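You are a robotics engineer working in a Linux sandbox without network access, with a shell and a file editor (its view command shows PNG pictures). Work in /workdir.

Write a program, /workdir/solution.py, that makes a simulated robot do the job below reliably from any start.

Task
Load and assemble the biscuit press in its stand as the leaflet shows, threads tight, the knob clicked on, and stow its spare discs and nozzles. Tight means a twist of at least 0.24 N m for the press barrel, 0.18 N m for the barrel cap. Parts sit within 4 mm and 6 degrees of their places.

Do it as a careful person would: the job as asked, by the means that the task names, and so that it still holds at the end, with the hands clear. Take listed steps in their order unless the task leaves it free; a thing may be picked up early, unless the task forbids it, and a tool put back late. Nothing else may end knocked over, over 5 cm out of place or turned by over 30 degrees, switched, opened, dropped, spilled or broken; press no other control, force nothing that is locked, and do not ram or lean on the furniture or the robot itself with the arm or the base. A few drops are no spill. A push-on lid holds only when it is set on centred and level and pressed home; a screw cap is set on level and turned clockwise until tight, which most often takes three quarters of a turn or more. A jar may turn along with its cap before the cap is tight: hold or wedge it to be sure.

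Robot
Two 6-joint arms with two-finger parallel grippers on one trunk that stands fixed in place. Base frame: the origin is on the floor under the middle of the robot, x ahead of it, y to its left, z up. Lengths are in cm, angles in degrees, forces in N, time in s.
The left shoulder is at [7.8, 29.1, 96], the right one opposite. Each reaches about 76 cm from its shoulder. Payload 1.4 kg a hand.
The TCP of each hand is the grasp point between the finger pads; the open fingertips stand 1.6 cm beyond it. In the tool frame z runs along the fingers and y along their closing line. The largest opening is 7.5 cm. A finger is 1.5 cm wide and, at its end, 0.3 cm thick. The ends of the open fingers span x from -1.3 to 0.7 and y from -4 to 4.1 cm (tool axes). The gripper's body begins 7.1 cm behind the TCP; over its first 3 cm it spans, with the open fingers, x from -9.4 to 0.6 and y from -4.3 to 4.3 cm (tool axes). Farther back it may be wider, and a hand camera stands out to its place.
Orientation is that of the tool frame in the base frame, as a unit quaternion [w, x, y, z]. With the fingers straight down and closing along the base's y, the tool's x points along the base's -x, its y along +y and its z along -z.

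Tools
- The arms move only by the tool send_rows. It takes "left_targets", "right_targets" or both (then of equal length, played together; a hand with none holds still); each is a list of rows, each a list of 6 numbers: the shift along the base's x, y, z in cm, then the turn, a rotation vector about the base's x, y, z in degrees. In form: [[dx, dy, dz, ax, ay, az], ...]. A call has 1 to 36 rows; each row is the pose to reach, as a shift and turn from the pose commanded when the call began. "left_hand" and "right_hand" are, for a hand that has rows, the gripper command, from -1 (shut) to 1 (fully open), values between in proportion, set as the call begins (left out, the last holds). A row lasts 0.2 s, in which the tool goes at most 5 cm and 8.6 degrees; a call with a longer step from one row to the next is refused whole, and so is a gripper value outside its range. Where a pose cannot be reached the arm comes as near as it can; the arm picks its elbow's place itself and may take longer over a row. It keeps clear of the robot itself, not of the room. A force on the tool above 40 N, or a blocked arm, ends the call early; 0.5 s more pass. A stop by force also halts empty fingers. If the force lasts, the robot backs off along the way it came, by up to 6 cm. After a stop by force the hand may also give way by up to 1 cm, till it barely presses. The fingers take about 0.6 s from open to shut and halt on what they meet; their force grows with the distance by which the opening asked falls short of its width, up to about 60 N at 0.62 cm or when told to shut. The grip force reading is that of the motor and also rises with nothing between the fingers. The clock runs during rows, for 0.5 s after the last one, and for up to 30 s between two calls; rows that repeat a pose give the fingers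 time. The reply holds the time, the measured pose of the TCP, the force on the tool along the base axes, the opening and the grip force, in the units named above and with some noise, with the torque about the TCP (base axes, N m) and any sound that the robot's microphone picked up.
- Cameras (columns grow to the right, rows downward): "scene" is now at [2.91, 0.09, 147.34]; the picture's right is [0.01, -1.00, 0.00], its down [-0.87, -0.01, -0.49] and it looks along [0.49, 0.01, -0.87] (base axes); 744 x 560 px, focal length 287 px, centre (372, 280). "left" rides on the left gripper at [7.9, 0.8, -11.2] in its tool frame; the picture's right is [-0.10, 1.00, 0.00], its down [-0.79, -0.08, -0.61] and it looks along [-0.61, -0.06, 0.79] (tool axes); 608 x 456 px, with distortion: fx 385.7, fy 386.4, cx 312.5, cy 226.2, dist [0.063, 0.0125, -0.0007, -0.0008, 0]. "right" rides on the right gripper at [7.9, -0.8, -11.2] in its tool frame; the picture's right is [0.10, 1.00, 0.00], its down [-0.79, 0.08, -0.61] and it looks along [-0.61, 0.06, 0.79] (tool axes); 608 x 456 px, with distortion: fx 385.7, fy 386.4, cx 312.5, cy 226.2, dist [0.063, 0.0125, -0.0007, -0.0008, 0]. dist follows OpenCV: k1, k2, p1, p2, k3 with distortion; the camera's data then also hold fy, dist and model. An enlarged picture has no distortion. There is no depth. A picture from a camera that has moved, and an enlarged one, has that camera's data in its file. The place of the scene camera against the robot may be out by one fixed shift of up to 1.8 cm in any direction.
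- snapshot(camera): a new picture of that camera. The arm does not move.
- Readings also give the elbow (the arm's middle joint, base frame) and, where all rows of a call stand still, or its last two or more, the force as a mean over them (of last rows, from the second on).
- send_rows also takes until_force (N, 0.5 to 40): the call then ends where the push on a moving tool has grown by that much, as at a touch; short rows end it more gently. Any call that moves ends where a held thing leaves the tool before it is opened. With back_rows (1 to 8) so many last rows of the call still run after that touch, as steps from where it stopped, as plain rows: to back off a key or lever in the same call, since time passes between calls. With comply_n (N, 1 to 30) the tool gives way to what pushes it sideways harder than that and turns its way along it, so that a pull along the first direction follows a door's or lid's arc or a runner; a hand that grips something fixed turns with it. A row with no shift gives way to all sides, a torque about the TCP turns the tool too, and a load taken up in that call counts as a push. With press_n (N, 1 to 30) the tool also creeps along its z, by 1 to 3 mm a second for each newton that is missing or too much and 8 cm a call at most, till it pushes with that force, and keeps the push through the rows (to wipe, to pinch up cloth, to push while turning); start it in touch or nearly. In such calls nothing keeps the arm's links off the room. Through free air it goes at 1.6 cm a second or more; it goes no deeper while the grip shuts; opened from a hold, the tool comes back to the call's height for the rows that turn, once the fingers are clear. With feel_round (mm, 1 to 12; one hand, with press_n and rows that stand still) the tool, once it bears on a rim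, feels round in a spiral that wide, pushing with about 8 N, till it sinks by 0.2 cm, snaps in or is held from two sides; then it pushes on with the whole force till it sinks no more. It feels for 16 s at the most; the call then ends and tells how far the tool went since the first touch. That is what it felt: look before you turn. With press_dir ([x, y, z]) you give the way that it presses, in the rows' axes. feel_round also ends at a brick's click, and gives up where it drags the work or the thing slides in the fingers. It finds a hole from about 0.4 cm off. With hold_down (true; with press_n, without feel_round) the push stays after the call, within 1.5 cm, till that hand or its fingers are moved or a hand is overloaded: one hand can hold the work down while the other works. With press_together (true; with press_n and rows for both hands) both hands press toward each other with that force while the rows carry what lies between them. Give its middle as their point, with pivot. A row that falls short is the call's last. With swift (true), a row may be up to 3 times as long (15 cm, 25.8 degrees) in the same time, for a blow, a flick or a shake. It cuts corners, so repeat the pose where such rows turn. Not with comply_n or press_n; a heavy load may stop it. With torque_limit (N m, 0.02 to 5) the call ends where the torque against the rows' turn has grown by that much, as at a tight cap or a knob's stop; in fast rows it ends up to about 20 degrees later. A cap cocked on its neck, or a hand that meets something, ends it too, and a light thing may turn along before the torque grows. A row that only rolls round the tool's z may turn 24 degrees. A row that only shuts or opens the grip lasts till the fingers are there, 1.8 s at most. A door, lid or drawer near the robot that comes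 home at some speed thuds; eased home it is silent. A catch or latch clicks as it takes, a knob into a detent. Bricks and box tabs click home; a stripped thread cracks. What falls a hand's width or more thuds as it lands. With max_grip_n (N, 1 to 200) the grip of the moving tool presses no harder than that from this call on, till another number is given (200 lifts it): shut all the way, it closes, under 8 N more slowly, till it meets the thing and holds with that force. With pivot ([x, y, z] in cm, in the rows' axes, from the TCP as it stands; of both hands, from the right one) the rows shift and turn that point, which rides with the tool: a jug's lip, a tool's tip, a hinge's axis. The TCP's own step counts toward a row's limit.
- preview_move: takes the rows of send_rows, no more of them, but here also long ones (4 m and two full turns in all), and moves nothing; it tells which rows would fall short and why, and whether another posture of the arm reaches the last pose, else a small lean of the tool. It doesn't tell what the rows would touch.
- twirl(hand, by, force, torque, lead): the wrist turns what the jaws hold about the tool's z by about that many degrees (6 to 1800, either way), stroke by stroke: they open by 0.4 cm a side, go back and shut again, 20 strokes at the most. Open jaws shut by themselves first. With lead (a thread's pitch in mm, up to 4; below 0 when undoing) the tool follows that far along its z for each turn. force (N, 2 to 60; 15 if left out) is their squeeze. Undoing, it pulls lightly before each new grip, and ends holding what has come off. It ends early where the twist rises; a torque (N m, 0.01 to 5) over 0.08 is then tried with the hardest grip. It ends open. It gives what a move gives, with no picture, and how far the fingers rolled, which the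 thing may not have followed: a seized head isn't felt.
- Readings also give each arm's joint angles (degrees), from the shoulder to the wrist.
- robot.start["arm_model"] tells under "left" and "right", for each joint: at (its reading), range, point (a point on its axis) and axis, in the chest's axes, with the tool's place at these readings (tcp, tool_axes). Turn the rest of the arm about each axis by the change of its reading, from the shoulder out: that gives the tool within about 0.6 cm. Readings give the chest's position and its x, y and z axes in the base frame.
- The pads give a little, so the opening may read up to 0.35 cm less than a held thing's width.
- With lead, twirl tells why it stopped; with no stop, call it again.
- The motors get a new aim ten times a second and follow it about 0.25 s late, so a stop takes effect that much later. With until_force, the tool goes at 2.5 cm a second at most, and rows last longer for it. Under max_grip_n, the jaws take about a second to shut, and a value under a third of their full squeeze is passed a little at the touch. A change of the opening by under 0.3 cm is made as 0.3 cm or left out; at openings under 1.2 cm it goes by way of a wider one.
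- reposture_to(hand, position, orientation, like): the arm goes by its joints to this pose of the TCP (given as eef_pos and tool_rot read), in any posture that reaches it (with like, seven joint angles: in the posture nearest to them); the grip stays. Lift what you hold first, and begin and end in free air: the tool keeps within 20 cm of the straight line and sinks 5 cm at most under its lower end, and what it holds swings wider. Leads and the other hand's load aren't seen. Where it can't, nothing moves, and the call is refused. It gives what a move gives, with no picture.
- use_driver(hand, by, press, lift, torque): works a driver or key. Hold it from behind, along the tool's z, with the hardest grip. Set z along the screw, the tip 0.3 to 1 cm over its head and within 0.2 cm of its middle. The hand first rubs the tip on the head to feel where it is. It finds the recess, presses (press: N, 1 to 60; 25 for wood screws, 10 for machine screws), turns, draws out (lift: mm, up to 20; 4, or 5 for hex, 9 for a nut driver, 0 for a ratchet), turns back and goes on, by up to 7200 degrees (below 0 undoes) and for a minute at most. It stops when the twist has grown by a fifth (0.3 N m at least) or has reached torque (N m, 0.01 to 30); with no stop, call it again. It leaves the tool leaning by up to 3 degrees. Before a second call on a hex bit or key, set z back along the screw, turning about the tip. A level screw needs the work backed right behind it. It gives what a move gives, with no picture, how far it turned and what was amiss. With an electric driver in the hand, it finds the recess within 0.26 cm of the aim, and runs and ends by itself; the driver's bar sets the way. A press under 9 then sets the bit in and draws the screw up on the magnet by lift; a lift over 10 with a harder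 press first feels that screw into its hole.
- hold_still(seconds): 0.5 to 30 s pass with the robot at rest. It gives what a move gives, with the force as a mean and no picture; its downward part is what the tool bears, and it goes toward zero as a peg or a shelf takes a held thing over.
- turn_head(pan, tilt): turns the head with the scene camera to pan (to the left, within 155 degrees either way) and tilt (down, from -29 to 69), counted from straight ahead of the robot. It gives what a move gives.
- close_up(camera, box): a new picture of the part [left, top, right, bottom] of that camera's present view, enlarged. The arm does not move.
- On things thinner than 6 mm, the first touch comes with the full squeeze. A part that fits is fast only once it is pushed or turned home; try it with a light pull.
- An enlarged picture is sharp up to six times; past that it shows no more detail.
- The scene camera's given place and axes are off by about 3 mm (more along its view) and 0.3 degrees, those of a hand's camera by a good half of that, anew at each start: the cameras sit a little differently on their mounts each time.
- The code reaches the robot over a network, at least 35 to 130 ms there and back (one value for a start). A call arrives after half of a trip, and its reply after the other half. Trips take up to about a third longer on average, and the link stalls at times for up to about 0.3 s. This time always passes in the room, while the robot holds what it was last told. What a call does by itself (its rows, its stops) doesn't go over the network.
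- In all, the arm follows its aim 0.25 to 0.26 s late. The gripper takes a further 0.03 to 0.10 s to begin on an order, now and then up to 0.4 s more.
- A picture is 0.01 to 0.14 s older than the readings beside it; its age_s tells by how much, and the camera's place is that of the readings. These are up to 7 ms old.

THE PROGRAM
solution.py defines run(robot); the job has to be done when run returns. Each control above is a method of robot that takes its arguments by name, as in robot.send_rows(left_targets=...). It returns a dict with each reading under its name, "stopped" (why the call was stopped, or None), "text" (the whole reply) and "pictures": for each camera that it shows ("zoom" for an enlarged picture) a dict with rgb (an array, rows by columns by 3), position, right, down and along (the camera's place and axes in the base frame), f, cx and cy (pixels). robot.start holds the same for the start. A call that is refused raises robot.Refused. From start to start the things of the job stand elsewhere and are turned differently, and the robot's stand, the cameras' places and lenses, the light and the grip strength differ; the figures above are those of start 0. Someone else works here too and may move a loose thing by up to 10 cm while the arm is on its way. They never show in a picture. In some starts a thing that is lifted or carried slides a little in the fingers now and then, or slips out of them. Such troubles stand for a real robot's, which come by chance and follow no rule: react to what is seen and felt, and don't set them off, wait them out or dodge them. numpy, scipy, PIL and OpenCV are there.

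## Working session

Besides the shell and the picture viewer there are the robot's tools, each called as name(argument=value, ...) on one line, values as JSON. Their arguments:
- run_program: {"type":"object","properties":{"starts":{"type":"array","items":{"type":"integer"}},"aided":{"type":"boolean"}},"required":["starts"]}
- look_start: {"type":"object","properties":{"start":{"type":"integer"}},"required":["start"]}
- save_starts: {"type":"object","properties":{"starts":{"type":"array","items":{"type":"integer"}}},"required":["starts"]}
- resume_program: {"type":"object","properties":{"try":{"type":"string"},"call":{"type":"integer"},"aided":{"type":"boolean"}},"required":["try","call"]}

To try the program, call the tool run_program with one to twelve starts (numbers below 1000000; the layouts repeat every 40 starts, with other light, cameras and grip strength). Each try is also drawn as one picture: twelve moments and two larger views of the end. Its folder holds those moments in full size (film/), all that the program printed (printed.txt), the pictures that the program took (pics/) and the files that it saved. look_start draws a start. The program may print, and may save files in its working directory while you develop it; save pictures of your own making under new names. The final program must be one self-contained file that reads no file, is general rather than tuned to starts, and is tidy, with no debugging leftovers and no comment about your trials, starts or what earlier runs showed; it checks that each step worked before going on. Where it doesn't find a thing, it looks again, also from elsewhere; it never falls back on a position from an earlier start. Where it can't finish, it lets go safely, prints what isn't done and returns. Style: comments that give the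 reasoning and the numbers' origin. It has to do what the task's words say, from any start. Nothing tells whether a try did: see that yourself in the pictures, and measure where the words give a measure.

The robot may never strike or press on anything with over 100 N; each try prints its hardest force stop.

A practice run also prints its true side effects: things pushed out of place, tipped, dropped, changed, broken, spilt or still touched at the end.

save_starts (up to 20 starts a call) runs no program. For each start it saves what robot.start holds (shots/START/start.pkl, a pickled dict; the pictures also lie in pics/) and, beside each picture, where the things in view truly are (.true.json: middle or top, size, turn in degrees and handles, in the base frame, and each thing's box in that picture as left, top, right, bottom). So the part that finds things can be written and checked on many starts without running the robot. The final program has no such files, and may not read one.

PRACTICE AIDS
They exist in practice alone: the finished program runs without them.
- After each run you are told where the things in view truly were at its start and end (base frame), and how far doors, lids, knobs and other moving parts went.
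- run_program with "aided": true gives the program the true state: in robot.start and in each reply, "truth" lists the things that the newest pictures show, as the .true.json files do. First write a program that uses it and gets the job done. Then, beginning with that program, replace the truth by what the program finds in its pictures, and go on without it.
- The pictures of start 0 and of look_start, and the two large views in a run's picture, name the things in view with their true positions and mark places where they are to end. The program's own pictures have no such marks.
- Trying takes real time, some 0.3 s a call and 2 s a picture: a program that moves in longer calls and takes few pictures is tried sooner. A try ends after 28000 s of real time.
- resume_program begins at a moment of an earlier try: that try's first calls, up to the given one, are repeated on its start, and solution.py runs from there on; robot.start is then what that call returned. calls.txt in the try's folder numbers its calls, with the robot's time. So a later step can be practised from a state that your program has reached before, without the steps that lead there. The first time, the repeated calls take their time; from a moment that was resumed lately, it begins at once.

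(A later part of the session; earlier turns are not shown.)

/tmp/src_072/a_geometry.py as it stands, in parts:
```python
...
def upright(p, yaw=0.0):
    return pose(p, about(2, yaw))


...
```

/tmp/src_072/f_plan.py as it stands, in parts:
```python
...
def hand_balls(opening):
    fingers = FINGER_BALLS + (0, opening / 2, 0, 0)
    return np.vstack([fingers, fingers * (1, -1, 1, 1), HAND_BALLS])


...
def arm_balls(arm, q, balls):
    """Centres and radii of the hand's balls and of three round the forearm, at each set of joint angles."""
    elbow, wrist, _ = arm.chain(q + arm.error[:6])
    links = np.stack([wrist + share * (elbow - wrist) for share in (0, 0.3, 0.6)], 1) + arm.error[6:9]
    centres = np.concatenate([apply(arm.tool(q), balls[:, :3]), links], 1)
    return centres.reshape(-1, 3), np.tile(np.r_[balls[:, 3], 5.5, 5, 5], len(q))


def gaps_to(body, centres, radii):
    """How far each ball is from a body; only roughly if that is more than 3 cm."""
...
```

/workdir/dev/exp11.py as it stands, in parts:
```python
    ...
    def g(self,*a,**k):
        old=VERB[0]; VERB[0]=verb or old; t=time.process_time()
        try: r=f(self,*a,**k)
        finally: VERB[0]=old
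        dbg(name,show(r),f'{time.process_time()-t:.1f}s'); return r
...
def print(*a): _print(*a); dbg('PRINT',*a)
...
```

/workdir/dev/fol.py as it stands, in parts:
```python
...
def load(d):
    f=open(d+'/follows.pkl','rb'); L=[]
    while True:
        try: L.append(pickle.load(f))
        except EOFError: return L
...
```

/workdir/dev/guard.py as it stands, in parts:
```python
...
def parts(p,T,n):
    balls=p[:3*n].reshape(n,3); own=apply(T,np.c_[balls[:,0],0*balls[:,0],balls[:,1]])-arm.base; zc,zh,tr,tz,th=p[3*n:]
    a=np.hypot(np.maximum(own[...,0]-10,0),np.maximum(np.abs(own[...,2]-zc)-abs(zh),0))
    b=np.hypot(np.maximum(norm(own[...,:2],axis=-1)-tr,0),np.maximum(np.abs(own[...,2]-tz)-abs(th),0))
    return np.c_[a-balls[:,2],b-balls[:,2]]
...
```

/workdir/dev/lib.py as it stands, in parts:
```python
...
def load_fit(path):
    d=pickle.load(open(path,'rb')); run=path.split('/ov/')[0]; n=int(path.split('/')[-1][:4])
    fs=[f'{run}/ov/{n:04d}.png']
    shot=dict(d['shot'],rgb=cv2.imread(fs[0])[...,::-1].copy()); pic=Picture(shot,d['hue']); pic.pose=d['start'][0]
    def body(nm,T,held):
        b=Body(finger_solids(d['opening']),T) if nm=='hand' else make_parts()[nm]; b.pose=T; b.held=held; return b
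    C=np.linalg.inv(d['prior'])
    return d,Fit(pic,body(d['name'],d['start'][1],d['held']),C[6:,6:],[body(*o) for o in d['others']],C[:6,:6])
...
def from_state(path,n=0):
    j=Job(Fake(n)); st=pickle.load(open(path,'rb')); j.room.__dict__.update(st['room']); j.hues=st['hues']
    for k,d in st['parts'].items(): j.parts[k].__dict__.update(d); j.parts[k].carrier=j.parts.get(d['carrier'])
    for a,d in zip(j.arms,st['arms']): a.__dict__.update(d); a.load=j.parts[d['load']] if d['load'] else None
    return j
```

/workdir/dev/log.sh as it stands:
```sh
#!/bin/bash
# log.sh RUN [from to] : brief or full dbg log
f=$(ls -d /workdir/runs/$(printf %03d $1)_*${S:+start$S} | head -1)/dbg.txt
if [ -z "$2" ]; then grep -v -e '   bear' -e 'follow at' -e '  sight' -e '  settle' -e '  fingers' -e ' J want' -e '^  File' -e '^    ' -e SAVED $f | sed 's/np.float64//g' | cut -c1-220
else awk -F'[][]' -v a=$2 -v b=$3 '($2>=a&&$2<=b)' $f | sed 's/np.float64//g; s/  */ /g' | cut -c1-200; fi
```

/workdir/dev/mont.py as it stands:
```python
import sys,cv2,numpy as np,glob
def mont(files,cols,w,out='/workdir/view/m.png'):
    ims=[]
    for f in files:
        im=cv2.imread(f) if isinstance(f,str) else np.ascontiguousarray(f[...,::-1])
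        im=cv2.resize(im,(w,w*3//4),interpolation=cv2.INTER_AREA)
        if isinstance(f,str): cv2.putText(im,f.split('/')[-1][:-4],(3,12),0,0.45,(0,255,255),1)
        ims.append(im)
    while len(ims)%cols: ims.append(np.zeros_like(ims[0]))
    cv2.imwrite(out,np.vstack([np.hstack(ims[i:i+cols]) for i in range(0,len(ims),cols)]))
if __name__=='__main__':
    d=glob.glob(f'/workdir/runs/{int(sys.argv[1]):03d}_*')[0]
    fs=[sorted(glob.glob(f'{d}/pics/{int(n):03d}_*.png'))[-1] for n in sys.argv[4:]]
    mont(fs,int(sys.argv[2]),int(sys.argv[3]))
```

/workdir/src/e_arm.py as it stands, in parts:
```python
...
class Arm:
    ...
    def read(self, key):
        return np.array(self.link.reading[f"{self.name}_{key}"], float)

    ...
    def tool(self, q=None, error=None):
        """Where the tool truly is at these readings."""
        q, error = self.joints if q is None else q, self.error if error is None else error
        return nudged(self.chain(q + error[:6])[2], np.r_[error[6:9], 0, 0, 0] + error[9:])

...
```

```bash
cd /workdir; cp -r src /tmp/src_080; S=65 dev/log.sh 73 | head -40; S=65 dev/log.sh 73 80 122 | grep -v 'J want' | cut -c1-170
```

```text
[19] {'stand': [41.8, -6.4, 75.2], 'drying block': [35.1, -29.5, 74.7], 'saucer': [28.2, -0.6, 73.9], 'ring': [35.6, 12.4, 74.1], 'cap': [45.5, 14.8, 74.1], 'barrel': [49.4, 32.0, 75.2], 'dough': [28.2, -0.6, 76.1], 'plu
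[21] find_missing [] 0.0s
[30] take ('left', (0.2), 'tilt', (0.0)) 0.4s
[42] lower 0.038870636709248174 0.0s
[43] gauge ring True sc 0.61 load [-5.76 -0.06  2.26] d ring[40.2, -1.6, 76.0]y-17t1
[46] seated? ring (array([-0.05, -0.03,  0.01]), (0.7)) 
[46] DONE ring t=100 d ring[40.2, -1.6, 76.0]y-17t0
[48] find_missing [] 0.0s
[60] take ('right', (0.0), 'tilt', (0.0)) 0.4s
[68] lower -0.16124690903235717 0.0s
[69] gauge red disc True sc 0.42 load [-5.72 -0.27  3.9 ] n disc[40.0, -1.7, 77.1]y-53t2 n disc[35.8, -34.1, 76.4]y-107t93 n disc[31.6, -32.9, 76.4]y-107t93
[73] seated? red disc (array([-0.13,  0.04, -0.01]), (0.2)) [0.25]
[73] DONE red disc t=147 n disc[40.2, -1.5, 75.8]y-53t0 n disc[35.8, -34.1, 76.4]y-107t93 n disc[31.6, -32.9, 76.4]y-107t93
[75] find_missing [] 0.0s
[100] lower 0.21464030602238893 0.0s
[116] PRINT At the barrel: the fingers did not close on the barrel.
[126]   fallen barrel 8s [((0.23), (0.3), [53.4, -8.6, 78.5], 139), ((0.15), (0.18), [35.8, -37.9, 78.5], 142), ((0.12), (0.14), [35.3, -36.4, 79.1], 27)]
[126]   fallen barrel 7s [((0.24), (0.27), [37.4, 14.8, 79.5], 155), ((0.12), (0.17), [37.3, 14.7, 78.6], 161), ((0.11), (0.2), [37.8, 13.8, 79.0], 21)]
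[126]   fallen barrel 9s [((0.19), (0.19), [54.9, -9.1, 78.8], 171), ((0.11), (0.18), [52.5, -10.0, 78.8], 37), ((0.09), (0.15), [55.5, -10.6, 79.6], 143)]
[126]   fallen barrel 6s [((0.62), (0.64), [36.4, 14.1, 76.0], 89), ((0.61), (0.63), [36.4, 14.0, 76.1], 89), ((0.61), (0.62), [36.4, 14.0, 76.2], 89)]
[126] look_round {'stand': [42, -6, 75], 'drying': [35, -29, 75], 'saucer': [28, -1, 74], 'cap': [45, 15, 74], 'barrel': [36, 14, 76], 'dough': [28, -1, 76], 'plunge': [37, 32, 78], 'knob': [35, 21, 75], 'blue d': [32, -
[131]   fallen barrel 10s [((0.16), (0.17), [30.9, 5.4, 80.2], 24), ((0.14), (0.15), [30.3, 4.2, 80.3], 40), ((0.12), (0.14), [31.2, 5.8, 79.7], 15)]
[133]   fallen barrel 13s [((0.24), (0.24), [38.8, 15.1, 76.7], 49), ((0.24), (0.28), [38.5, 13.9, 76.5], 38), ((0.19), (0.21), [44.4, 3.0, 78.6], 43)]
[135]   fallen barrel 11s [((0.55), (0.55), [36.0, 14.2, 75.9], 87), ((0.55), (0.55), [35.9, 14.2, 76.0], 87), ((0.54), (0.54), [35.9, 14.2, 76.0], 87)]
[139] SEEK barrel [[30.0, 9.0, 76.0], [36.0, 14.0, 76.0]] -> ([36.5, 14.0, 75.1], 'tilt', 91, 'hd', -159) 35s barrel[36.5, 13.2, 75.3]y110t90 el cap[45.3, 13.9, 73.7]y-165t0
[139] find_missing [] 35.5s
[164] lower 0.003212993087984728 0.0s
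[180] take ('right', (0.0), 'tilt', (0.0)) 5.8s
[187] gauge barrel True sc 0.26 load [-5.88 -0.09  4.57] d ring[40.2, -1.6, 76.0]y-17t0 barrel[40.0, -1.5, 82.6]y-29t2 el cap[45.3, 13.9, 73.7]y-165t0
[195] lower 0.9293059643797363 0.1s
[198] gauge barrel True sc 0.25 load [-5.88 -0.08  3.84] d ring[40.2, -1.6, 76.4]y-16t1 barrel[40.1, -1.6, 82.0]y-29t1 el cap[45.3, 13.9, 73.7]y-165t0
[202] lower 0.2168235996124963 0.0s
[205] seated? barrel (array([ 0.22, -0.04, -0.14]), (1.7)) 
[205] turning_range ('right', (0.00011459665254114654), 180.0) 0.1s
[217] stroke (180.0, (0.039999999999999994)) 0.1s
[226] stroke (180.0, (0.03)) 0.1s
[233] stroke (180.0, (-0.039999999999999994)) 0.1s
[240] stroke (180.0, (-0.03)) 0.1s
[247] stroke (180.0, (0.009999999999999995)) 0.1s
[254] stroke (180.0, (0.0049999999999999906)) 0.1s
[80] settle 1 calls, miss [0.03 0.1 0.08] [-0.14 -0.21 0.31]
[82] sight barrel True sc 0.57 0.57/0.57 col 0.91 seen 45 cam [ 0.01 -0.03 0.06 0.29 0.35 -0. ] body [ 0.03 -0.04 -0. -0.27 -0.33 -0.07]
[88] settle 6 calls, miss [-0.1 0.02 0.1 ] [ 0.08 0.2 -0.21]
[89] fingers 0.0 -> 4.45 20.7
[92] sight_load barrel True sc 0.50 0.50/0.55 col 0.90 seen 42 cam [ 0. -0. -0. 0. -0. -0.] body [-0.03 -0. 0.22 -0.89 -0.04 0.4 ]
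[95] settle 3 calls, miss [-0.05 0.07 -0.11] [-0. -0.01 -0.21]
[96] follow at [29.9 13.69 76.15] miss [ 0.08 -0.05 0.08 0.17 0.03 -0.11] F [-0.2 0.4 -0.4]
[97] follow at [29.9 13.69 75.81] miss [ 0.1 -0.04 0.06 -0.14 -0.34 0. ] F [ 0.6 0.6 -1.3]
[98] follow at [29.94 13.77 75.6 ] miss [ 0.04 -0.12 -0.07 -0.21 -0.26 -0.11] F [ 0. -0.6 -1.2]
[99] follow at [29.93 13.76 75.51] miss [ 0.03 -0.11 -0.28 -0.08 -0.07 -0.3 ] F [-0.9 0.2 3.3]
[100] follow at [29.95 13.67 75.53] miss [ 0.02 -0.02 -0.56 -0. -0.01 -0.21] F [-0.2 -0.6 3.7]
[100] lower 0.21464030602238893 0.0s
[101] fingers 6.050000000000001 -> 6.05 0.1
[103] fingers 6.4 -> 6.35 0.0
[106] fingers 7.5 -> 7.5 0.1
[107] sight barrel True sc 0.58 0.58/0.58 col 0.77 seen 68 cam [-0.02 -0.02 -0.23 0.18 0.04 0.01] body [ 0.52 0.11 0.01 -0.22 0. -0.67]
[108] fingers 6.4 -> 6.4 0.1
[110] sight barrel False sc 0.06 0.06/0.06 col 0.44 seen 63 cam [-0.05 0.09 -0.33 -0.14 0.18 0.07] body [ 0.25 -0.24 0.01 -0.06 0. -1.28]
[112] settle 2 calls, miss [-0.04 0.03 0.01] [-0.02 0.32 0.02]
[114] sight barrel False sc 0.11 0.11/0.11 col 0.53 seen 34 cam [-0.09 -0.01 0.05 0.03 0.06 0.06] body [ 0.16 -0.09 -0. 0.01 -0. -0.96]
[115] settle 1 calls, miss [-0.08 -0.05 -0.09] [0.01 0.33 0.26]
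[116] fingers 0.0 -> 0.0 0.1
[116] PRINT At the barrel: the fingers did not close on the barrel.
```

```bash
cd /workdir; ls runs/073_start65/ ; ls runs/073_start65/pics | head -60; sed -n 100,118p runs/073_start65/calls.txt | cut -c1-200; cat dev/v.py
```

```text
calls.txt
dbg.txt
end.png
film
film.png
follows.pkl
ov
pics
printed.txt
solution.py
state_139.pkl
state_19.pkl
state_268.pkl
state_296.pkl
state_344.pkl
state_448.pkl
state_46.pkl
state_522.pkl
state_554.pkl
state_580.pkl
state_613.pkl
state_642.pkl
state_73.pkl
000_left.json
000_left.png
000_right.json
000_right.png
000_scene.json
000_scene.png
007_scene.json
007_scene.png
008_zoom.json
008_zoom.png
009_zoom.json
009_zoom.png
010_zoom.json
010_zoom.png
011_zoom.json
011_zoom.png
014_left.json
014_left.png
016_left.json
016_left.png
020_right.json
020_right.png
023_right.json
023_right.png
031_left.json
031_left.png
034_left.json
034_left.png
040_left.json
040_left.png
042_left.json
042_left.png
053_left.json
053_left.png
057_left.json
057_left.png
064_right.json
064_right.png
069_right.json
069_right.png
077_right.json
077_right.png
079_right.json
079_right.png
085_right.json
085_right.png
089_right.json
089_right.png
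098_left.json
098_left.png
101_left.json
101_left.png
113_left.json
113_left.png
131_right.json
131_right.png
134_right.json
134_right.png
139_right.json
139_right.png
100 206.5 s send_rows
101 207.9 s send_rows
102 210.4 s send_rows
103 215.5 s send_rows
104 220.4 s send_rows
105 225.8 s send_rows
106 227.2 s send_rows
107 227.2 s snapshot
108 228.5 s send_rows
109 233.0 s send_rows
110 233.0 s snapshot
111 234.9 s send_rows
112 236.4 s send_rows
113 238.8 s send_rows
114 238.8 s snapshot
115 240.6 s send_rows
116 245.4 s send_rows
117 246.7 s send_rows
118 248.1 s send_rows
# v.py RUN START COLS WIDTH [png|jpg] ranges... -> view/m.png
import sys,glob
sys.path.insert(0,'/workdir/dev')
from mont import mont
d=glob.glob(f'/workdir/runs/{int(sys.argv[1]):03d}_start{sys.argv[2]}')[0]
fs=sorted(glob.glob(d+'/ov/*.'+sys.argv[5]))
fs=[f for f in fs if any(int(a.split('-')[0])<=int(f.split('/')[-1][:4])<=int(a.split('-')[-1]) for a in sys.argv[6:])]
mont(fs,int(sys.argv[3]),int(sys.argv[4]))
```

```bash
cd /workdir; python3 dev/v.py 73 65 3 500 jpg 92-114; ls runs/073_start65/ov | sed -n 18,40p; python3 - <<'E'
import pickle,numpy as np
np.set_printoptions(precision=1,suppress=True,linewidth=160)
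f=pickle.load(open('/workdir/runs/073_start65/follows.pkl','rb'))
print(type(f),len(f)); print(f[0])
E
```

```text
0028_l.jpg
0032.png
0032_0.pkl
0032_1.pkl
0032_l.jpg
0034.png
0034_0.pkl
0034_1.pkl
0034_l.jpg
0043.png
0043_0.pkl
0043_1.pkl
0043_l.jpg
0046.png
0046_0.pkl
0046_1.pkl
0046_l.jpg
0052.png
0052_0.pkl
0052_r.jpg
0056.png
0056_0.pkl
0056_r.jpg
<class 'dict'> 8Traceback (most recent call last):
  File "<stdin>", line 4, in <module>
KeyError: 0
```

View /workdir/view/m.png

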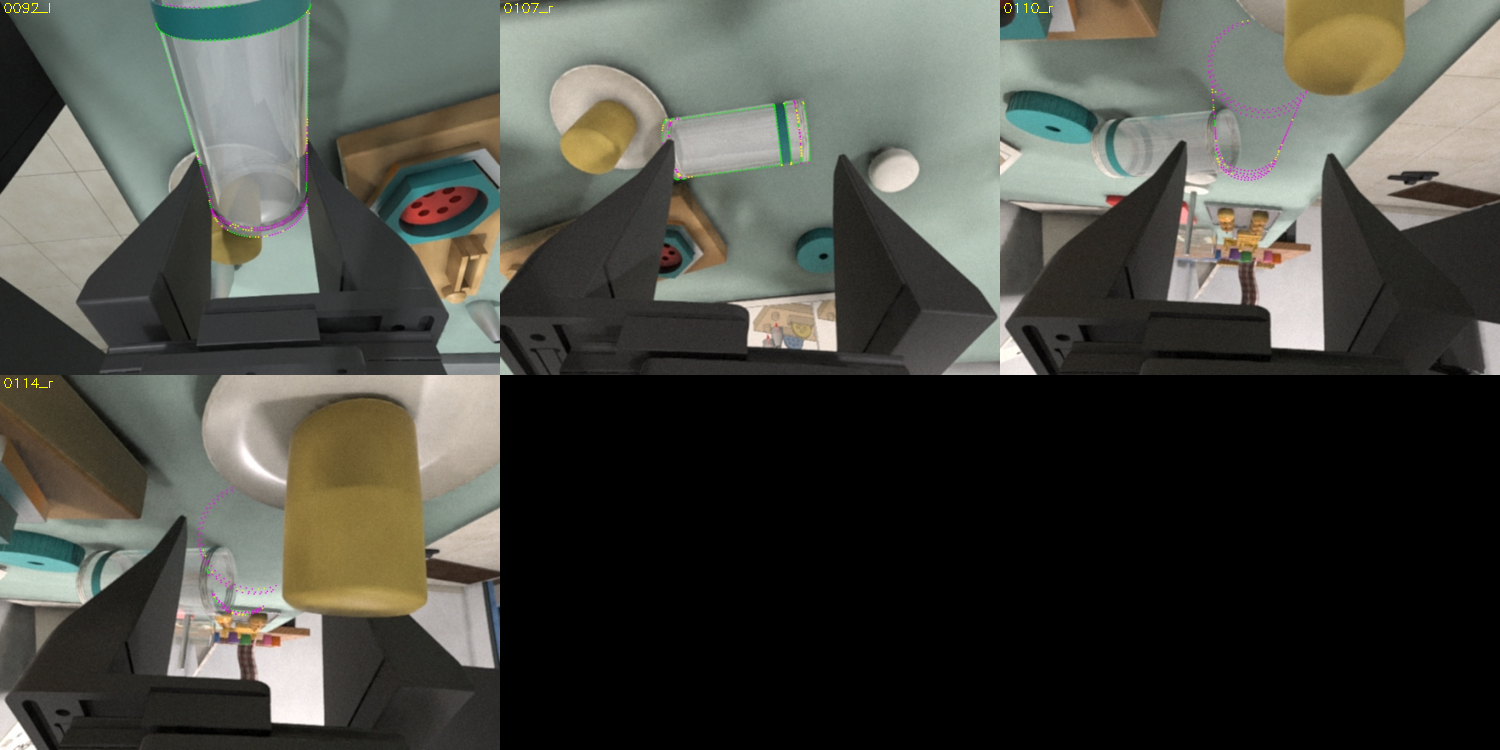

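```bash
cd /workdir; cat src/f_plan.py; grep -n 'follows' dev/*.py | head; python3 - <<'E'
import pickle,numpy as np
np.set_printoptions(precision=1,suppress=True,linewidth=160)
f=pickle.load(open('/workdir/runs/073_start65/follows.pkl','rb'))
print(list(f.keys()))
E
```

```text
# ---------------------------------------------------------------------------
# Planning: how to hold a part, and how to get there without touching anything.
# ---------------------------------------------------------------------------

# Balls (x, y, z, radius) that cover the hand in the tool frame, with a margin on all but the fingers.
FINGER_BALLS = np.array([(0.55, 0.14, 1.45, 0.16), (-0.6, 0.14, 1.45, 0.16), (0.45, 0.2, 0.6, 0.25), (-1.2, 0.2, 0.6, 0.25),
                         (0.35, 0.3, -0.6, 0.35), (-2.0, 0.3, -0.6, 0.35), (0.1, 0.7, -2.4, 0.7), (-2.8, 0.6, -2.4, 0.7),
                         (-0.3, 1.1, -4.8, 1.1), (-2.4, 1.0, -4.8, 1.1), (-4.5, 0.9, -4.8, 1.1)])
HAND_BALLS = np.array([(x, y, -8.9, 2.6) for x in (-7.7, -4.4, -1.1) for y in (-2.8, 0, 2.8)]
                      + [(x, y, -7.4, 1.0) for x in (-9.2, 0.4) for y in (-4.2, 4.2)]
                      + [(-4.4, 0, -13, 4.5), (-4.4, 0, -18, 5.0), (8.4, 0, -12.2, 2.9), (5.2, 0, -13, 1.8), (2, 0, -13.3, 1.8)])
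# The robot's mounting plate overhangs the table. Its front edge, underside and top, as preview_move shows them:
PLATE_EDGE, PLATE_BOTTOM, PLATE_TOP = 16.0, 79.5, 85.5
LEAN = 0.5      # the leaflets lean back by this much for each cm of height


def drawn_up(tool, height):
    """A tool pose raised by so much: straight up or, near the robot, along the fingers and out from under its plate."""
    along = tool[..., :3, 2] / np.minimum(tool[..., 2:3, 2], -0.7)
    return pose(height * np.where(tool[..., :1, 3] < PLATE_EDGE + 8, along, Z)) @ tool


def gaps_to_robot(points, shoulder):
    """How far points are from the robot's plate and from one of its shoulders."""
    to_plate = np.hypot(np.maximum(points[..., 0] - PLATE_EDGE, 0), points[..., 2] - points[..., 2].clip(PLATE_BOTTOM, PLATE_TOP))
    local = points - shoulder
    to_shoulder = np.hypot(np.maximum(norm(local[..., :2], axis=-1) - 6.3, 0), local[..., 2] - local[..., 2].clip(-10, 2))
    return np.minimum(to_plate, to_shoulder)


def hand_balls(opening):
    fingers = FINGER_BALLS + (0, opening / 2, 0, 0)
    return np.vstack([fingers, fingers * (1, -1, 1, 1), HAND_BALLS])


def load_balls(part, hold):
    """Balls round the corners of a part that sits at pose hold in the tool frame."""
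    corners = np.vstack([solid.corners[::2] for solid in part.solids] + [Z * part.height / 2])
    return np.c_[apply(hold, corners), np.full(len(corners), 0.05)]


def arm_balls(arm, q, balls):
    """Centres and radii of the hand's balls and of three round the forearm, at each set of joint angles."""
    elbow, wrist, _ = arm.chain(q + arm.error[:6])
    links = np.stack([wrist + share * (elbow - wrist) for share in (0, 0.3, 0.6)], 1) + arm.error[6:9]
    centres = np.concatenate([apply(arm.tool(q), balls[:, :3]), links], 1)
    return centres.reshape(-1, 3), np.tile(np.r_[balls[:, 3], 5.5, 5, 5], len(q))


def gaps_to(body, centres, radii):
    """How far each ball is from a body; only roughly if that is more than 3 cm."""
    local = apply(inv(body.pose), centres)
    gaps = norm(np.maximum(np.maximum(body.corners.min(0) - local, local - body.corners.max(0)), 0), axis=1) - radii
    near = np.flatnonzero(gaps < 3)
    if len(near):
        exact = np.min([(local[near] @ s.planes[:, :3].T - s.planes[:, 3]).max(1) for s in body.solids], axis=0)
        gaps[near] = np.maximum(exact - radii[near], np.where(gaps[near] > -radii[near], gaps[near], -np.inf))
    return gaps


class Room:
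    """Everything a hand has to keep clear of."""
    CELL, CORNER, SHAPE = 0.5, np.array([5.0, -75.0]), (190, 320)       # a map of the table top

    def __init__(self, parts):
        self.parts, self.table = parts, None
        self.backdrop = np.full(self.SHAPE, 50.0)       # distance to the foot of the leaflets and the wall
        self.bare = np.zeros(self.SHAPE)                # distance to the nearest spot that is not bare table
        self.beyond = np.zeros(self.SHAPE)              # distance beyond the table's edge
        self.busy = {}                                  # balls round an arm that stays at its work, by arm

    def look_up(self, chart, xy):
        cells = ((xy - self.CORNER) / self.CELL + 0.5).astype(int)
        return chart[np.clip(cells[..., 0], 0, self.SHAPE[0] - 1), np.clip(cells[..., 1], 0, self.SHAPE[1] - 1)]

    def bodies(self, *left_out):
        return [p for p in self.parts.values() if p.pose is not None and not p.held and p not in left_out]

    def gaps_to_backdrop(self, points):
        return self.look_up(self.backdrop, points[..., :2] - LEAN * (points[..., 2:] - self.table) * (1, 0))

    def open_view(self, arm, tools, points):
        """By how many degrees the lines of sight from a hand's camera to points pass the robot and the leaflets."""
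        eyes = (tools @ arm.mount)[..., None, :3, 3]
        sights = np.linspace(0.05, 0.7, 9)[:, None] * (points[..., None, :] - eyes)
        gaps = np.minimum(gaps_to_robot(eyes + sights, arm.base), self.gaps_to_backdrop(eyes + sights))
        return np.degrees(gaps / norm(sights, axis=-1)).min(-1)

    def clearance(self, arm, q, balls, bodies):
        """The least gap between the arm, at each set of joint angles, and the room."""
        centres, radii = arm_balls(arm, q, balls)
        gaps = np.minimum(centres[:, 2] - self.table, self.gaps_to_backdrop(centres)) - radii
        for body in bodies + [part.ghost for part in self.parts.values() if part.ghost]:
            gaps = np.minimum(gaps, gaps_to(body, centres, radii))
        for other in self.busy.keys() - {arm}:
            gaps = np.minimum(gaps, (cdist(centres, self.busy[other][0]) - self.busy[other][1]).min(1) - radii)
        gaps = gaps.reshape(len(q), -1).min(1)
        # The robot keeps 0.5 cm between the hand and its own plate and shoulder, and judges that by the joints' aims.
        for joints in (q + DRAG[0] * (0, 1, 1, 0, 0, 0), q + arm.error[:6]):
            own = gaps_to_robot(apply(arm.chain(joints)[2], balls[:, :3]), arm.base) - balls[:, 3]
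            gaps = np.minimum(gaps, (own.min(1) - 0.6) / 2)
        return gaps

    def cost(self, arm, poses, balls, bodies, margin=0.6):
        """How awkward each tool pose is: inf if out of reach or colliding, else from 0 up."""
        q = arm.solve(poses.reshape(-1, 4, 4))
        slack = np.nan_to_num(np.minimum(q - LOWEST, HIGHEST - q), nan=-1.0)
        slack[:, 2] -= 22       # near full stretch the elbow has to turn far for the smallest move
        cost, fine = np.full(len(q), np.inf), slack.min(1) > 3
        if fine.any():
            gap = self.clearance(arm, q[fine], balls, bodies)
            low = apply(poses.reshape(-1, 4, 4)[fine], HAND_BALLS[:, :3])[..., 2] - HAND_BALLS[:, 3] - self.table
            cost[fine] = (np.where(gap > 0, 0, np.inf) + (np.clip(1 - gap / margin, 0, 1)) ** 2
                          + np.clip(1 - low.min(1) / 4, 0, 1) * 2      # things of other jobs are up to 4 cm high
                          + (np.clip(1 - slack[fine] / (15, 15, 30, 12, 15, 15), 0, 1) ** 2).sum(1) * 2)
        return cost.reshape(poses.shape[:-2])

    def route(self, arm, goal, balls, bodies):
        """Joint angles that lead to goal clear of the room: straight, or over one or two points higher up."""
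        start, scale = arm.joints, np.array([1, 1, 0.8, 0.5, 0.4, 0.25])
        at_ends = self.clearance(arm, np.array([start, goal]), balls, bodies)

        def passable(points):
            q = np.vstack([np.linspace(a, b, int(np.abs((b - a) * scale).max() / 1.5) + 2) for a, b in zip(points, points[1:])])
            way = np.r_[0, np.cumsum(norm(np.diff(arm.chain(q)[2][:, :3, 3], axis=0), axis=1))]
            needed = np.minimum(1.5, np.minimum(at_ends[0] + 0.25 * way, at_ends[1] + 0.25 * (way[-1] - way)) - 0.2)
            return (self.clearance(arm, q, balls, bodies) > needed).all()

        if passable([start, goal]):
            return [goal]
        random = np.random.default_rng(0)
        for size in (0.5, 1, 2):
            shares = random.uniform(-0.1, 1.1, (60, 1)).clip(0, 1)
            vias = start + shares * (goal - start) + size * random.normal((0, -10, -2, 4, 0, 0), (7, 8, 10, 12, 8, 14), (60, 6))
            vias = np.vstack([vias] + [arm.solve(lifted(arm.tool(q), size * h)) for q in (start, goal) for h in (4, 7, 10)])
            vias = vias[((vias > LOWEST + (2, 2, 22, 2, 2, 2)) & (vias < HIGHEST - 2)).all(1)]
            vias = vias[self.clearance(arm, vias, balls, bodies) > 1.5] if len(vias) else vias
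            firsts = [v for v in vias if passable([start, v, v])]
            options = [[v] for v in firsts] + [[v, w] for v in firsts[-12:] for w in vias[-12:]]
            options.sort(key=lambda o: norm(np.diff([start, *o, goal], axis=0) * scale, axis=1).sum() + 10 * len(o))
            for option in options:
                if passable([start, *option, goal]):
                    return [*option, goal]
        return None


def rim_grips(part, tilt, anywhere=False):
    """Tool poses in a part's frame that close across its axis, tilted about the closing line by up to so
    many degrees from straight down its axis. Returns them, a cost that prefers deep grips, and the opening."""
    R = about(2, 90) @ about(1, np.arange(-tilt, tilt + 1, 7.5)) @ DOWN        # closing along x, across the ring's flats
    grips, costs = [], []
    for height in part.grips if anywhere else [part.grip]:
        for share in (1, 0.6, 0.3) if part.reach > 0.5 else (1,):
            # The pads widen backward, so the middle of a deep grip lies behind the TCP.
            grips.append(pose(Z * height + R @ (np.array([0.3, 0, 1]) * part.reach * share - TIP), R))
            costs.append(np.full(len(R), 3 * (1 - share) + (height != part.grip)))
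    return np.concatenate(grips), np.concatenate(costs), part.width


def flat_grips(disc):
    """Tool poses in a disc's frame that take it by its rim off a flat top, with the fingertips' lowest corners on that top."""
    tilts = np.arange(-45, 46, 7.5)
    R = about(2, 90) @ about(1, tilts) @ DOWN
    corners = apply(pose(R=R), TIP_CORNERS)
    # The less the fingers tilt, the more of their ends' width is low enough to touch the rim.
    shift = np.clip(np.abs(tilts) / 45, 0, 1)[:, None] * 0.8 * (corners[np.arange(len(R)), corners[..., 2].argmin(1)] - R @ TIP) + R @ TIP
    shift[:, 2] = corners[..., 2].min(1) - 0.08
    return pose(-shift, R), (tilts / 30) ** 2, disc.width


def face_grips(disc):
    """Tool poses in a disc's frame that pinch it by its faces, the tips 0.3 cm short of its centre."""
    R = np.array([about(1, -90) @ about(2, turn) for turn in (90, -90)])
    return pose(Z * disc.grip - R @ (TIP + 0.3 * Z), R), np.zeros(2), disc.height


def likenesses(part):
    """The turns after which a part is the same: about its axis and, if it is two-sided, end over end."""
    spins = upright((0, 0, 0), np.arange(0, 360, part.period or 10))
    return np.concatenate([spins, spins @ part.end_over_end]) if part.two_sided else spins
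dev/dbg.py:41:VERB=[False]; JV=[False]; FOL=open('follows.pkl','wb')
dev/fol.py:4:    f=open(d+'/follows.pkl','rb'); L=[]
['c', 'arm', 'q0', 'path', 'q', 'drag', 'F', 'load']
```

```bash
cd /workdir; sed -n 38,62p dev/dbg.py | cut -c1-220; cat dev/lib.py | head -70; python3 - <<'E'
import pickle,numpy as np
np.set_printoptions(precision=1,suppress=True,linewidth=160)
f=open('/workdir/runs/073_start65/follows.pkl','rb')
while True:
    try: d=pickle.load(f)
    except EOFError: break
    if 100<=d['c']<=116: print(d['c'],d['arm'],d['q0'],np.array(d['path']).shape,np.array(d['path'])[:3],d['q'],d['F'])
E
```

```text
def track(*a,**k):
    TRK[0]=_track(*a,**k); return TRK[0]
wrapfit('sight'); wrapfit('sight_fingers'); wrapfit('sight_load')
VERB=[False]; JV=[False]; FOL=open('follows.pkl','wb')
_follow=Arm.follow
def follow(self,path,*a,**k):
    q0=self.joints; d0=self.drag.copy(); r=_follow(self,path,*a,**k)
    pickle.dump(dict(c=CALLS[0],arm=self.name,q0=q0,path=np.array(path),q=self.joints,drag=d0,F=self.read('contact_force'),load=self.load.name if self.load else None),FOL); FOL.flush()
    if VERB[0]: dbg('   follow at',(self.tool()@self.hold)[:3,3] if self.load else apply(self.tool(),TIP),'miss',step_between(self.tool(),self.tool(path[-1])),'F',self.read('contact_force'))
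    if JV[0]: dbg('   J want',path[-1]-q0,'miss',path[-1]-self.joints,'drag',self.drag[0],self.drag[1])
    return r
Arm.follow=follow
_settle=Arm.settle
def settle(self,T,point=TIP,*a,**k):
    c=CALLS[0]; _settle(self,T,point,*a,**k); dbg('  settle',CALLS[0]-c,'calls, miss',apply(T,point)-apply(self.tool(),point),step_between(self.tool(),T)[3:])
Arm.settle=settle
_sf=Arm.set_fingers
def sf(self,o,*a,**k):
    _sf(self,o,*a,**k); dbg('  fingers',o,'->',self.opening,self.read('finger_force'))
Arm.set_fingers=sf
def save(w,tag):
    st=dict(calls=CALLS[0],hues=w.hues,room={k:v for k,v in w.room.__dict__.items() if k not in('parts','busy')},overview=(w.overview.shot,w.overview.table_hue),
        parts={n:{k:(v.name if k=='carrier' and v else v) for k,v in p.__dict__.items() if k in('pose','seat','held','carrier','laid_out','done','not_at','leads')} for n,p in w.parts.items()},
        arms=[{k:(v.name if k=='load' and v else v) for k,v in a.__dict__.items() if k!='link'} for a in w.arms],
        extra={k:v for k,v in w.__dict__.items() if isinstance(v,(int,float,set,bool,np.ndarray))})
import glob,pickle,sys,time,json
for _f in sorted(glob.glob('/workdir/src/[a-z]_*.py')): exec(compile(open(_f).read(),_f,'exec'))
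sys.path.insert(0,'/workdir/dev')
from mont import mont
np.set_printoptions(precision=2,suppress=True,linewidth=200)
exec(open('/workdir/dev/draw.py').read())
class Fake:
    def __init__(s,n): s.start=pickle.load(open(f'/workdir/shots/{n}/start.pkl','rb'))
def load_log(n): return pickle.load(open(glob.glob(f'/workdir/runs/{n:03d}_*')[0]+'/log.pkl','rb'))
def load_fit(path):
    d=pickle.load(open(path,'rb')); run=path.split('/ov/')[0]; n=int(path.split('/')[-1][:4])
    fs=[f'{run}/ov/{n:04d}.png']
    shot=dict(d['shot'],rgb=cv2.imread(fs[0])[...,::-1].copy()); pic=Picture(shot,d['hue']); pic.pose=d['start'][0]
    def body(nm,T,held):
        b=Body(finger_solids(d['opening']),T) if nm=='hand' else make_parts()[nm]; b.pose=T; b.held=held; return b
    C=np.linalg.inv(d['prior'])
    return d,Fit(pic,body(d['name'],d['start'][1],d['held']),C[6:,6:],[body(*o) for o in d['others']],C[:6,:6])
def layout(n):
    T={}
    for c in ('scene','left','right'):
        for t in json.load(open(f'/workdir/shots/{n}/pics/000_{c}.true.json'))['things']:
            T[(t['name'],tuple(t['centre']))]=t
    return list(T.values())
def stand_of(n):
    t=[t for t in layout(n) if t['name']=='press stand']
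    return upright((*t[0]['centre'][:2],73),t[0]['yaw']) if t else None
def from_state(path,n=0):
    j=Job(Fake(n)); st=pickle.load(open(path,'rb')); j.room.__dict__.update(st['room']); j.hues=st['hues']
    for k,d in st['parts'].items(): j.parts[k].__dict__.update(d); j.parts[k].carrier=j.parts.get(d['carrier'])
    for a,d in zip(j.arms,st['arms']): a.__dict__.update(d); a.load=j.parts[d['load']] if d['load'] else None
    return j
100 left [ 49.1  36.1 111.3  27.   84.8 -43.5] (3, 6) [[ 49.1  36.4 111.3  26.7  84.8 -43.6]
 [ 49.2  36.7 111.3  26.3  84.8 -43.6]
 [ 49.2  37.  111.3  26.   84.8 -43.7]] [ 49.2  36.1 111.2  27.   84.8 -43.5] [-0.2 -0.6  3.7]
102 left [ 49.1  36.1 111.2  27.   84.8 -43.5] (6, 6) [[ 49.1  35.1 111.   28.2  84.8 -43.5]
 [ 49.1  34.1 110.7  29.5  84.8 -43.5]
 [ 49.1  33.2 110.4  30.7  84.8 -43.5]] [ 49.1  30.1 109.6  34.3  84.9 -43.5] [ 0.2  0.2 -0.5]
104 left [ 49.1  30.1 109.6  34.3  84.9 -43.5] (1, 6) [[-45.   0.  95.  80.  90.   0.]] [-45.1  -0.8  95.   80.2  90.4   0. ] [-0.8 -0.3 -0.1]
105 right [-44.9  -0.5  94.9  80.1  90.3  -0.2] (1, 6) [[57.1 44.9 69.4 63.8 89.8 69.8]] [57.5 45.2 69.3 63.3 88.7 69.7] [0.  0.5 0.4]
109 right [57.4 45.2 69.3 63.4 88.7 69.7] (2, 6) [[ 51.7  36.8  85.4  43.7  77.7  39.5]
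 [ 49.4  25.3 119.6   3.3  67.  -35.9]] [ 49.4  25.5 119.7   3.3  67.4 -35.7] [ 0.9  1.  -0.5]
111 right [ 49.4  25.5 119.7   3.3  67.4 -35.7] (2, 6) [[ 49.3  27.5 120.4   0.4  67.1 -35.8]
 [ 49.3  29.6 121.   -2.4  66.9 -35.9]] [ 49.3  29.6 121.2  -2.2  67.2 -36. ] [-0.4 -0.6  0. ]
112 right [ 49.3  29.6 121.2  -2.2  67.2 -36. ] (1, 6) [[ 49.3  29.6 121.2  -2.7  67.  -36. ]] [ 49.3  29.5 121.2  -2.7  67.1 -36. ] [-0.2  0.5  0. ]
113 right [ 49.3  29.5 121.2  -2.7  67.1 -36. ] (5, 6) [[ 49.3  30.4 121.3  -3.7  67.1 -36. ]
 [ 49.3  31.2 121.4  -4.6  67.  -36. ]
 [ 49.3  32.1 121.5  -5.5  67.  -36. ]] [ 49.4  33.8 121.8  -7.8  66.9 -35.7] [0.1 0.1 0.8]
115 right [ 49.4  33.8 121.8  -7.8  66.9 -35.7] (1, 6) [[ 49.4  33.8 121.8  -7.6  67.2 -35.7]] [ 49.4  33.8 121.7  -7.6  67.3 -35.7] [-1.2 -0.4 -0.2]
```

```bash
cd /workdir; python3 - <<'E'
exec(open('/workdir/dev/lib.py').read())
j=from_state('runs/073_start65/state_73.pkl')
a=j.arms[1]; b=j.parts['barrel']; 
d,f=load_fit(sorted(glob.glob('runs/073_start65/ov/0107_*.pkl'))[0]); print(d['start'][1][:3,3])
b.pose=upright((30.4,13.8,j.room.table),0)
pts=np.array([[57.4,45.2,69.3,63.4,88.7,69.7],[51.7,36.8,85.4,43.7,77.7,39.5],[49.4,25.3,119.6,3.3,67.,-35.9]])
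q=np.vstack([np.linspace(x,y,12) for x,y in zip(pts,pts[1:])])
balls=hand_balls(6.4)
for qq in q:
    c,r=arm_balls(a,qq[None],balls); g=gaps_to(b,c,r); k=g.argmin()
    print(qq, a.tool(qq)[:3,3], round(g[k],2), k, c[k])
print(len(balls))
E
sed -n 1,200p src/d_parts.py | grep -n -i -A6 'barrel' | head -60
```

```text
[29.95 13.67 75.61]
[57.4 45.2 69.3 63.4 88.7 69.7] [27.04 10.49 85.97] 1.06 1 [28.44 13.58 84.54]
[56.88 44.44 70.76 61.61 87.7  66.95] [27.19 10.38 85.97] 1.15 1 [28.46 13.56 84.62]
[56.36 43.67 72.23 59.82 86.7  64.21] [27.34 10.25 85.98] 1.23 1 [28.49 13.52 84.71]
[55.85 42.91 73.69 58.03 85.7  61.46] [27.5  10.12 85.98] 1.33 1 [28.52 13.47 84.8 ]
[55.33 42.15 75.15 56.24 84.7  58.72] [27.66  9.98 85.99] 1.42 1 [28.55 13.4  84.9 ]
[54.81 41.38 76.62 54.45 83.7  55.97] [27.83  9.83 85.99] 1.52 1 [28.58 13.31 84.99]
[54.29 40.62 78.08 52.65 82.7  53.23] [28.    9.67 85.99] 1.62 1 [28.61 13.2  85.1 ]
[53.77 39.85 79.55 50.86 81.7  50.48] [28.18  9.5  86.  ] 1.72 1 [28.65 13.08 85.2 ]
[53.25 39.09 81.01 49.07 80.7  47.74] [28.36  9.33 86.  ] 1.83 1 [28.69 12.94 85.3 ]
[52.74 38.33 82.47 47.28 79.7  44.99] [28.55  9.15 86.  ] 1.93 1 [28.74 12.78 85.4 ]
[52.22 37.56 83.94 45.49 78.7  42.25] [28.73  8.96 86.  ] 2.03 1 [28.78 12.61 85.51]
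[51.7 36.8 85.4 43.7 77.7 39.5] [28.93  8.76 86.  ] 2.13 1 [28.83 12.43 85.61]
[51.7 36.8 85.4 43.7 77.7 39.5] [28.93  8.76 86.  ] 2.13 1 [28.83 12.43 85.61]
[51.49 35.75 88.51 40.03 76.73 32.65] [28.95  8.31 85.43] 1.68 1 [28.45 11.96 85.16]
[51.28 34.71 91.62 36.35 75.75 25.79] [29.    7.85 84.86] 1.21 1 [28.1  11.43 84.69]
[51.07 33.66 94.73 32.68 74.78 18.94] [29.09  7.4  84.3 ] 1.5 1 [27.8  10.85 84.2 ]
[50.86 32.62 97.84 29.01 73.81 12.08] [29.21  6.95 83.76] 1.74 3 [27.99 10.29 84.63]
[ 50.65  31.57 100.95  25.34  72.84   5.23] [29.35  6.52 83.24] 2.4 3 [27.73  9.68 84.14]
[ 50.45  30.53 104.05  21.66  71.86  -1.63] [29.51  6.12 82.75] 2.7 5 [27.92  9.1  85.03]
[ 50.24  29.48 107.16  17.99  70.89  -8.48] [29.69  5.74 82.31] 3.19 1 [27.08  8.34 82.14]
[ 50.03  28.44 110.27  14.32  69.92 -15.34] [29.88  5.38 81.91] 3.53 5 [27.41  7.78 84.1 ]
[ 49.82  27.39 113.38  10.65  68.95 -22.19] [30.06  5.06 81.58] 4.16 5 [27.21  7.11 83.64]
[ 49.61  26.35 116.49   6.97  67.97 -29.05] [30.24  4.77 81.3 ] 4.83 5 [27.05  6.45 83.2 ]
[ 49.4  25.3 119.6   3.3  67.  -35.9] [30.4  4.5 81.1] 5.51 5 [26.92  5.79 82.79]
40
113:        Part("barrel", [turned("glass", 0.01, 10, 2.2, bore=2.0, edges="f"), turned("teal", 1.3, 2.0, 2.23, bore=2.15, edges="bt"),
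114-                        *(turned("thread", *ends, 2.28, bore=2.16, edges="bt") for ends in ((0, 0.57), (9.5, 9.95)))],
115-             "teal", 1.65, [8.6, 5, 1.5], 1.0, 4.4),
116-        # Soft food keeps a dent from about 7 N on. A light grip comes out a newton or two harder than asked,
117-        # and far harder when the gripper reacts late; so the fingers are also told to stop where it takes about 7 N.
118-        Part("dough", dough_solids(), "dough", 3.5, [3.3], 0.8, 3.5, shut=2.7, squeeze=3.5, two_sided=True),
119-        Part("plunger", [turned("plastic", 0, 0.67, 1.9), turned("mirror", 0.67, 9.07, 0.4, edges="ft"),
--
126:    parts["barrel"].laid_out, parts["dough"].laid_out = resting_poses(parts["barrel"])[1], pose(0.4 * Z)
127-    for name in ("saucer", "red disc", "blue disc", "yellow disc"):     # found by way of the dough and the drying block
128-        parts[name].laid_out = None
129-        parts["dough" if name == "saucer" else name].carrier = parts["saucer" if name == "saucer" else "drying block"]
130-    return parts
131-
132-
```

```bash
cd /workdir; S=63 dev/log.sh 73 545 566 | grep -v 'J want' | cut -c1-150; echo; S=66 dev/log.sh 73 462 486 | grep -v 'J want' | cut -c1-150
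```

```text
[545] fingers 3 -> 3.06 0.1
[546] sight stand True sc 0.80 0.80/0.80 col 0.91 seen 76 cam [ 0.29 0.08 0.22 -0.24 -0.41 0.39] body [-0.16 -0.01 -0. 0. -0. -0.07]
[546] sight cap True sc 0.61 0.61/0.61 col 0.93 seen 28 cam [-0.07 -0.02 -0.04 -0.04 -0.06 0.02] body [ 0.01 0.01 0.03 -0.02 -0. -0. ]
[547] settle 1 calls, miss [0.07 0.06 0.19] [ 0.03 -0.31 0.26]
[548] fingers 3 -> 3.06 0.0
[549] sight stand True sc 0.81 0.81/0.81 col 0.87 seen 45 cam [-0.01 0.01 0.05 0.01 0. 0.03] body [ 0. -0.02 -0. -0. -0. -0.07]
[549] sight cap True sc 0.56 0.56/0.56 col 0.90 seen 23 cam [ 0.01 -0.02 -0.04 -0.04 0.02 0.01] body [-0. 0.02 0.02 -0.01 -0.04 -0. ]
[551] settle 2 calls, miss [-0.07 -0.03 -0.19] [ 0.37 0.02 -0.13]
[552] fingers 1.5 -> 1.54 0.3
[553] sight stand True sc 0.39 0.39/0.37 col 0.59 seen 51 cam [0.03 0.02 0.06 0.09 0.03 0.05] body [-0.03 -0.04 -0. -0. -0. -0.09]
[553] sight cap False sc 0.03 0.03/0.03 col 0.28 seen 13 cam [-0.06 -0.05 0.02 0.04 -0.04 0.02] body [ 0.02 0.02 -0.01 -0.01 0.01 0. ]
[560] settle 7 calls, miss [-0.01 0.14 -0.48] [1.19 0.1 0.04]
[561] follow at [48.84 5.95 88.1 ] miss [-0.07 0.06 -0.38 0.47 0.18 -0.07] F [0.7 0.1 1. ]
[562] follow at [48.82 5.94 88.09] miss [-0.05 0.06 -0.64 0.51 0.22 -0.02] F [0.7 0.5 1.4]
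[563] follow at [48.82 5.85 88.05] miss [-0.05 0.13 -0.85 1.23 0.16 -0.03] F [-1.6 1.2 2.4]
[563] lower 0.867181391470055 0.0s
[564] fingers 0 -> 0.0 41.5
[565] fingers 3 -> 2.99 0.1

[462] find_missing [] 0.0s
[463] fingers 7.4 -> 7.41 0.0
[465] sight cap True sc 0.71 0.71/0.70 col 0.98 seen 36 cam [ 0.03 -0. -0.15 0.01 -0.03 0. ] body [-0.5 -0.31 0.01 -0.02 0.02 0.52]
[468] settle 3 calls, miss [ 0.03 -0.01 0.24] [-0.16 0.02 0.05]
[470] sight cap True sc 0.69 0.69/0.69 col 0.98 seen 33 cam [ 0. 0.01 0.03 -0.02 0.06 0. ] body [ 0.01 0.01 -0.01 0.03 -0.05 -0.08]
[483] PRINT At the cap: the left hand does not get where it should.
```

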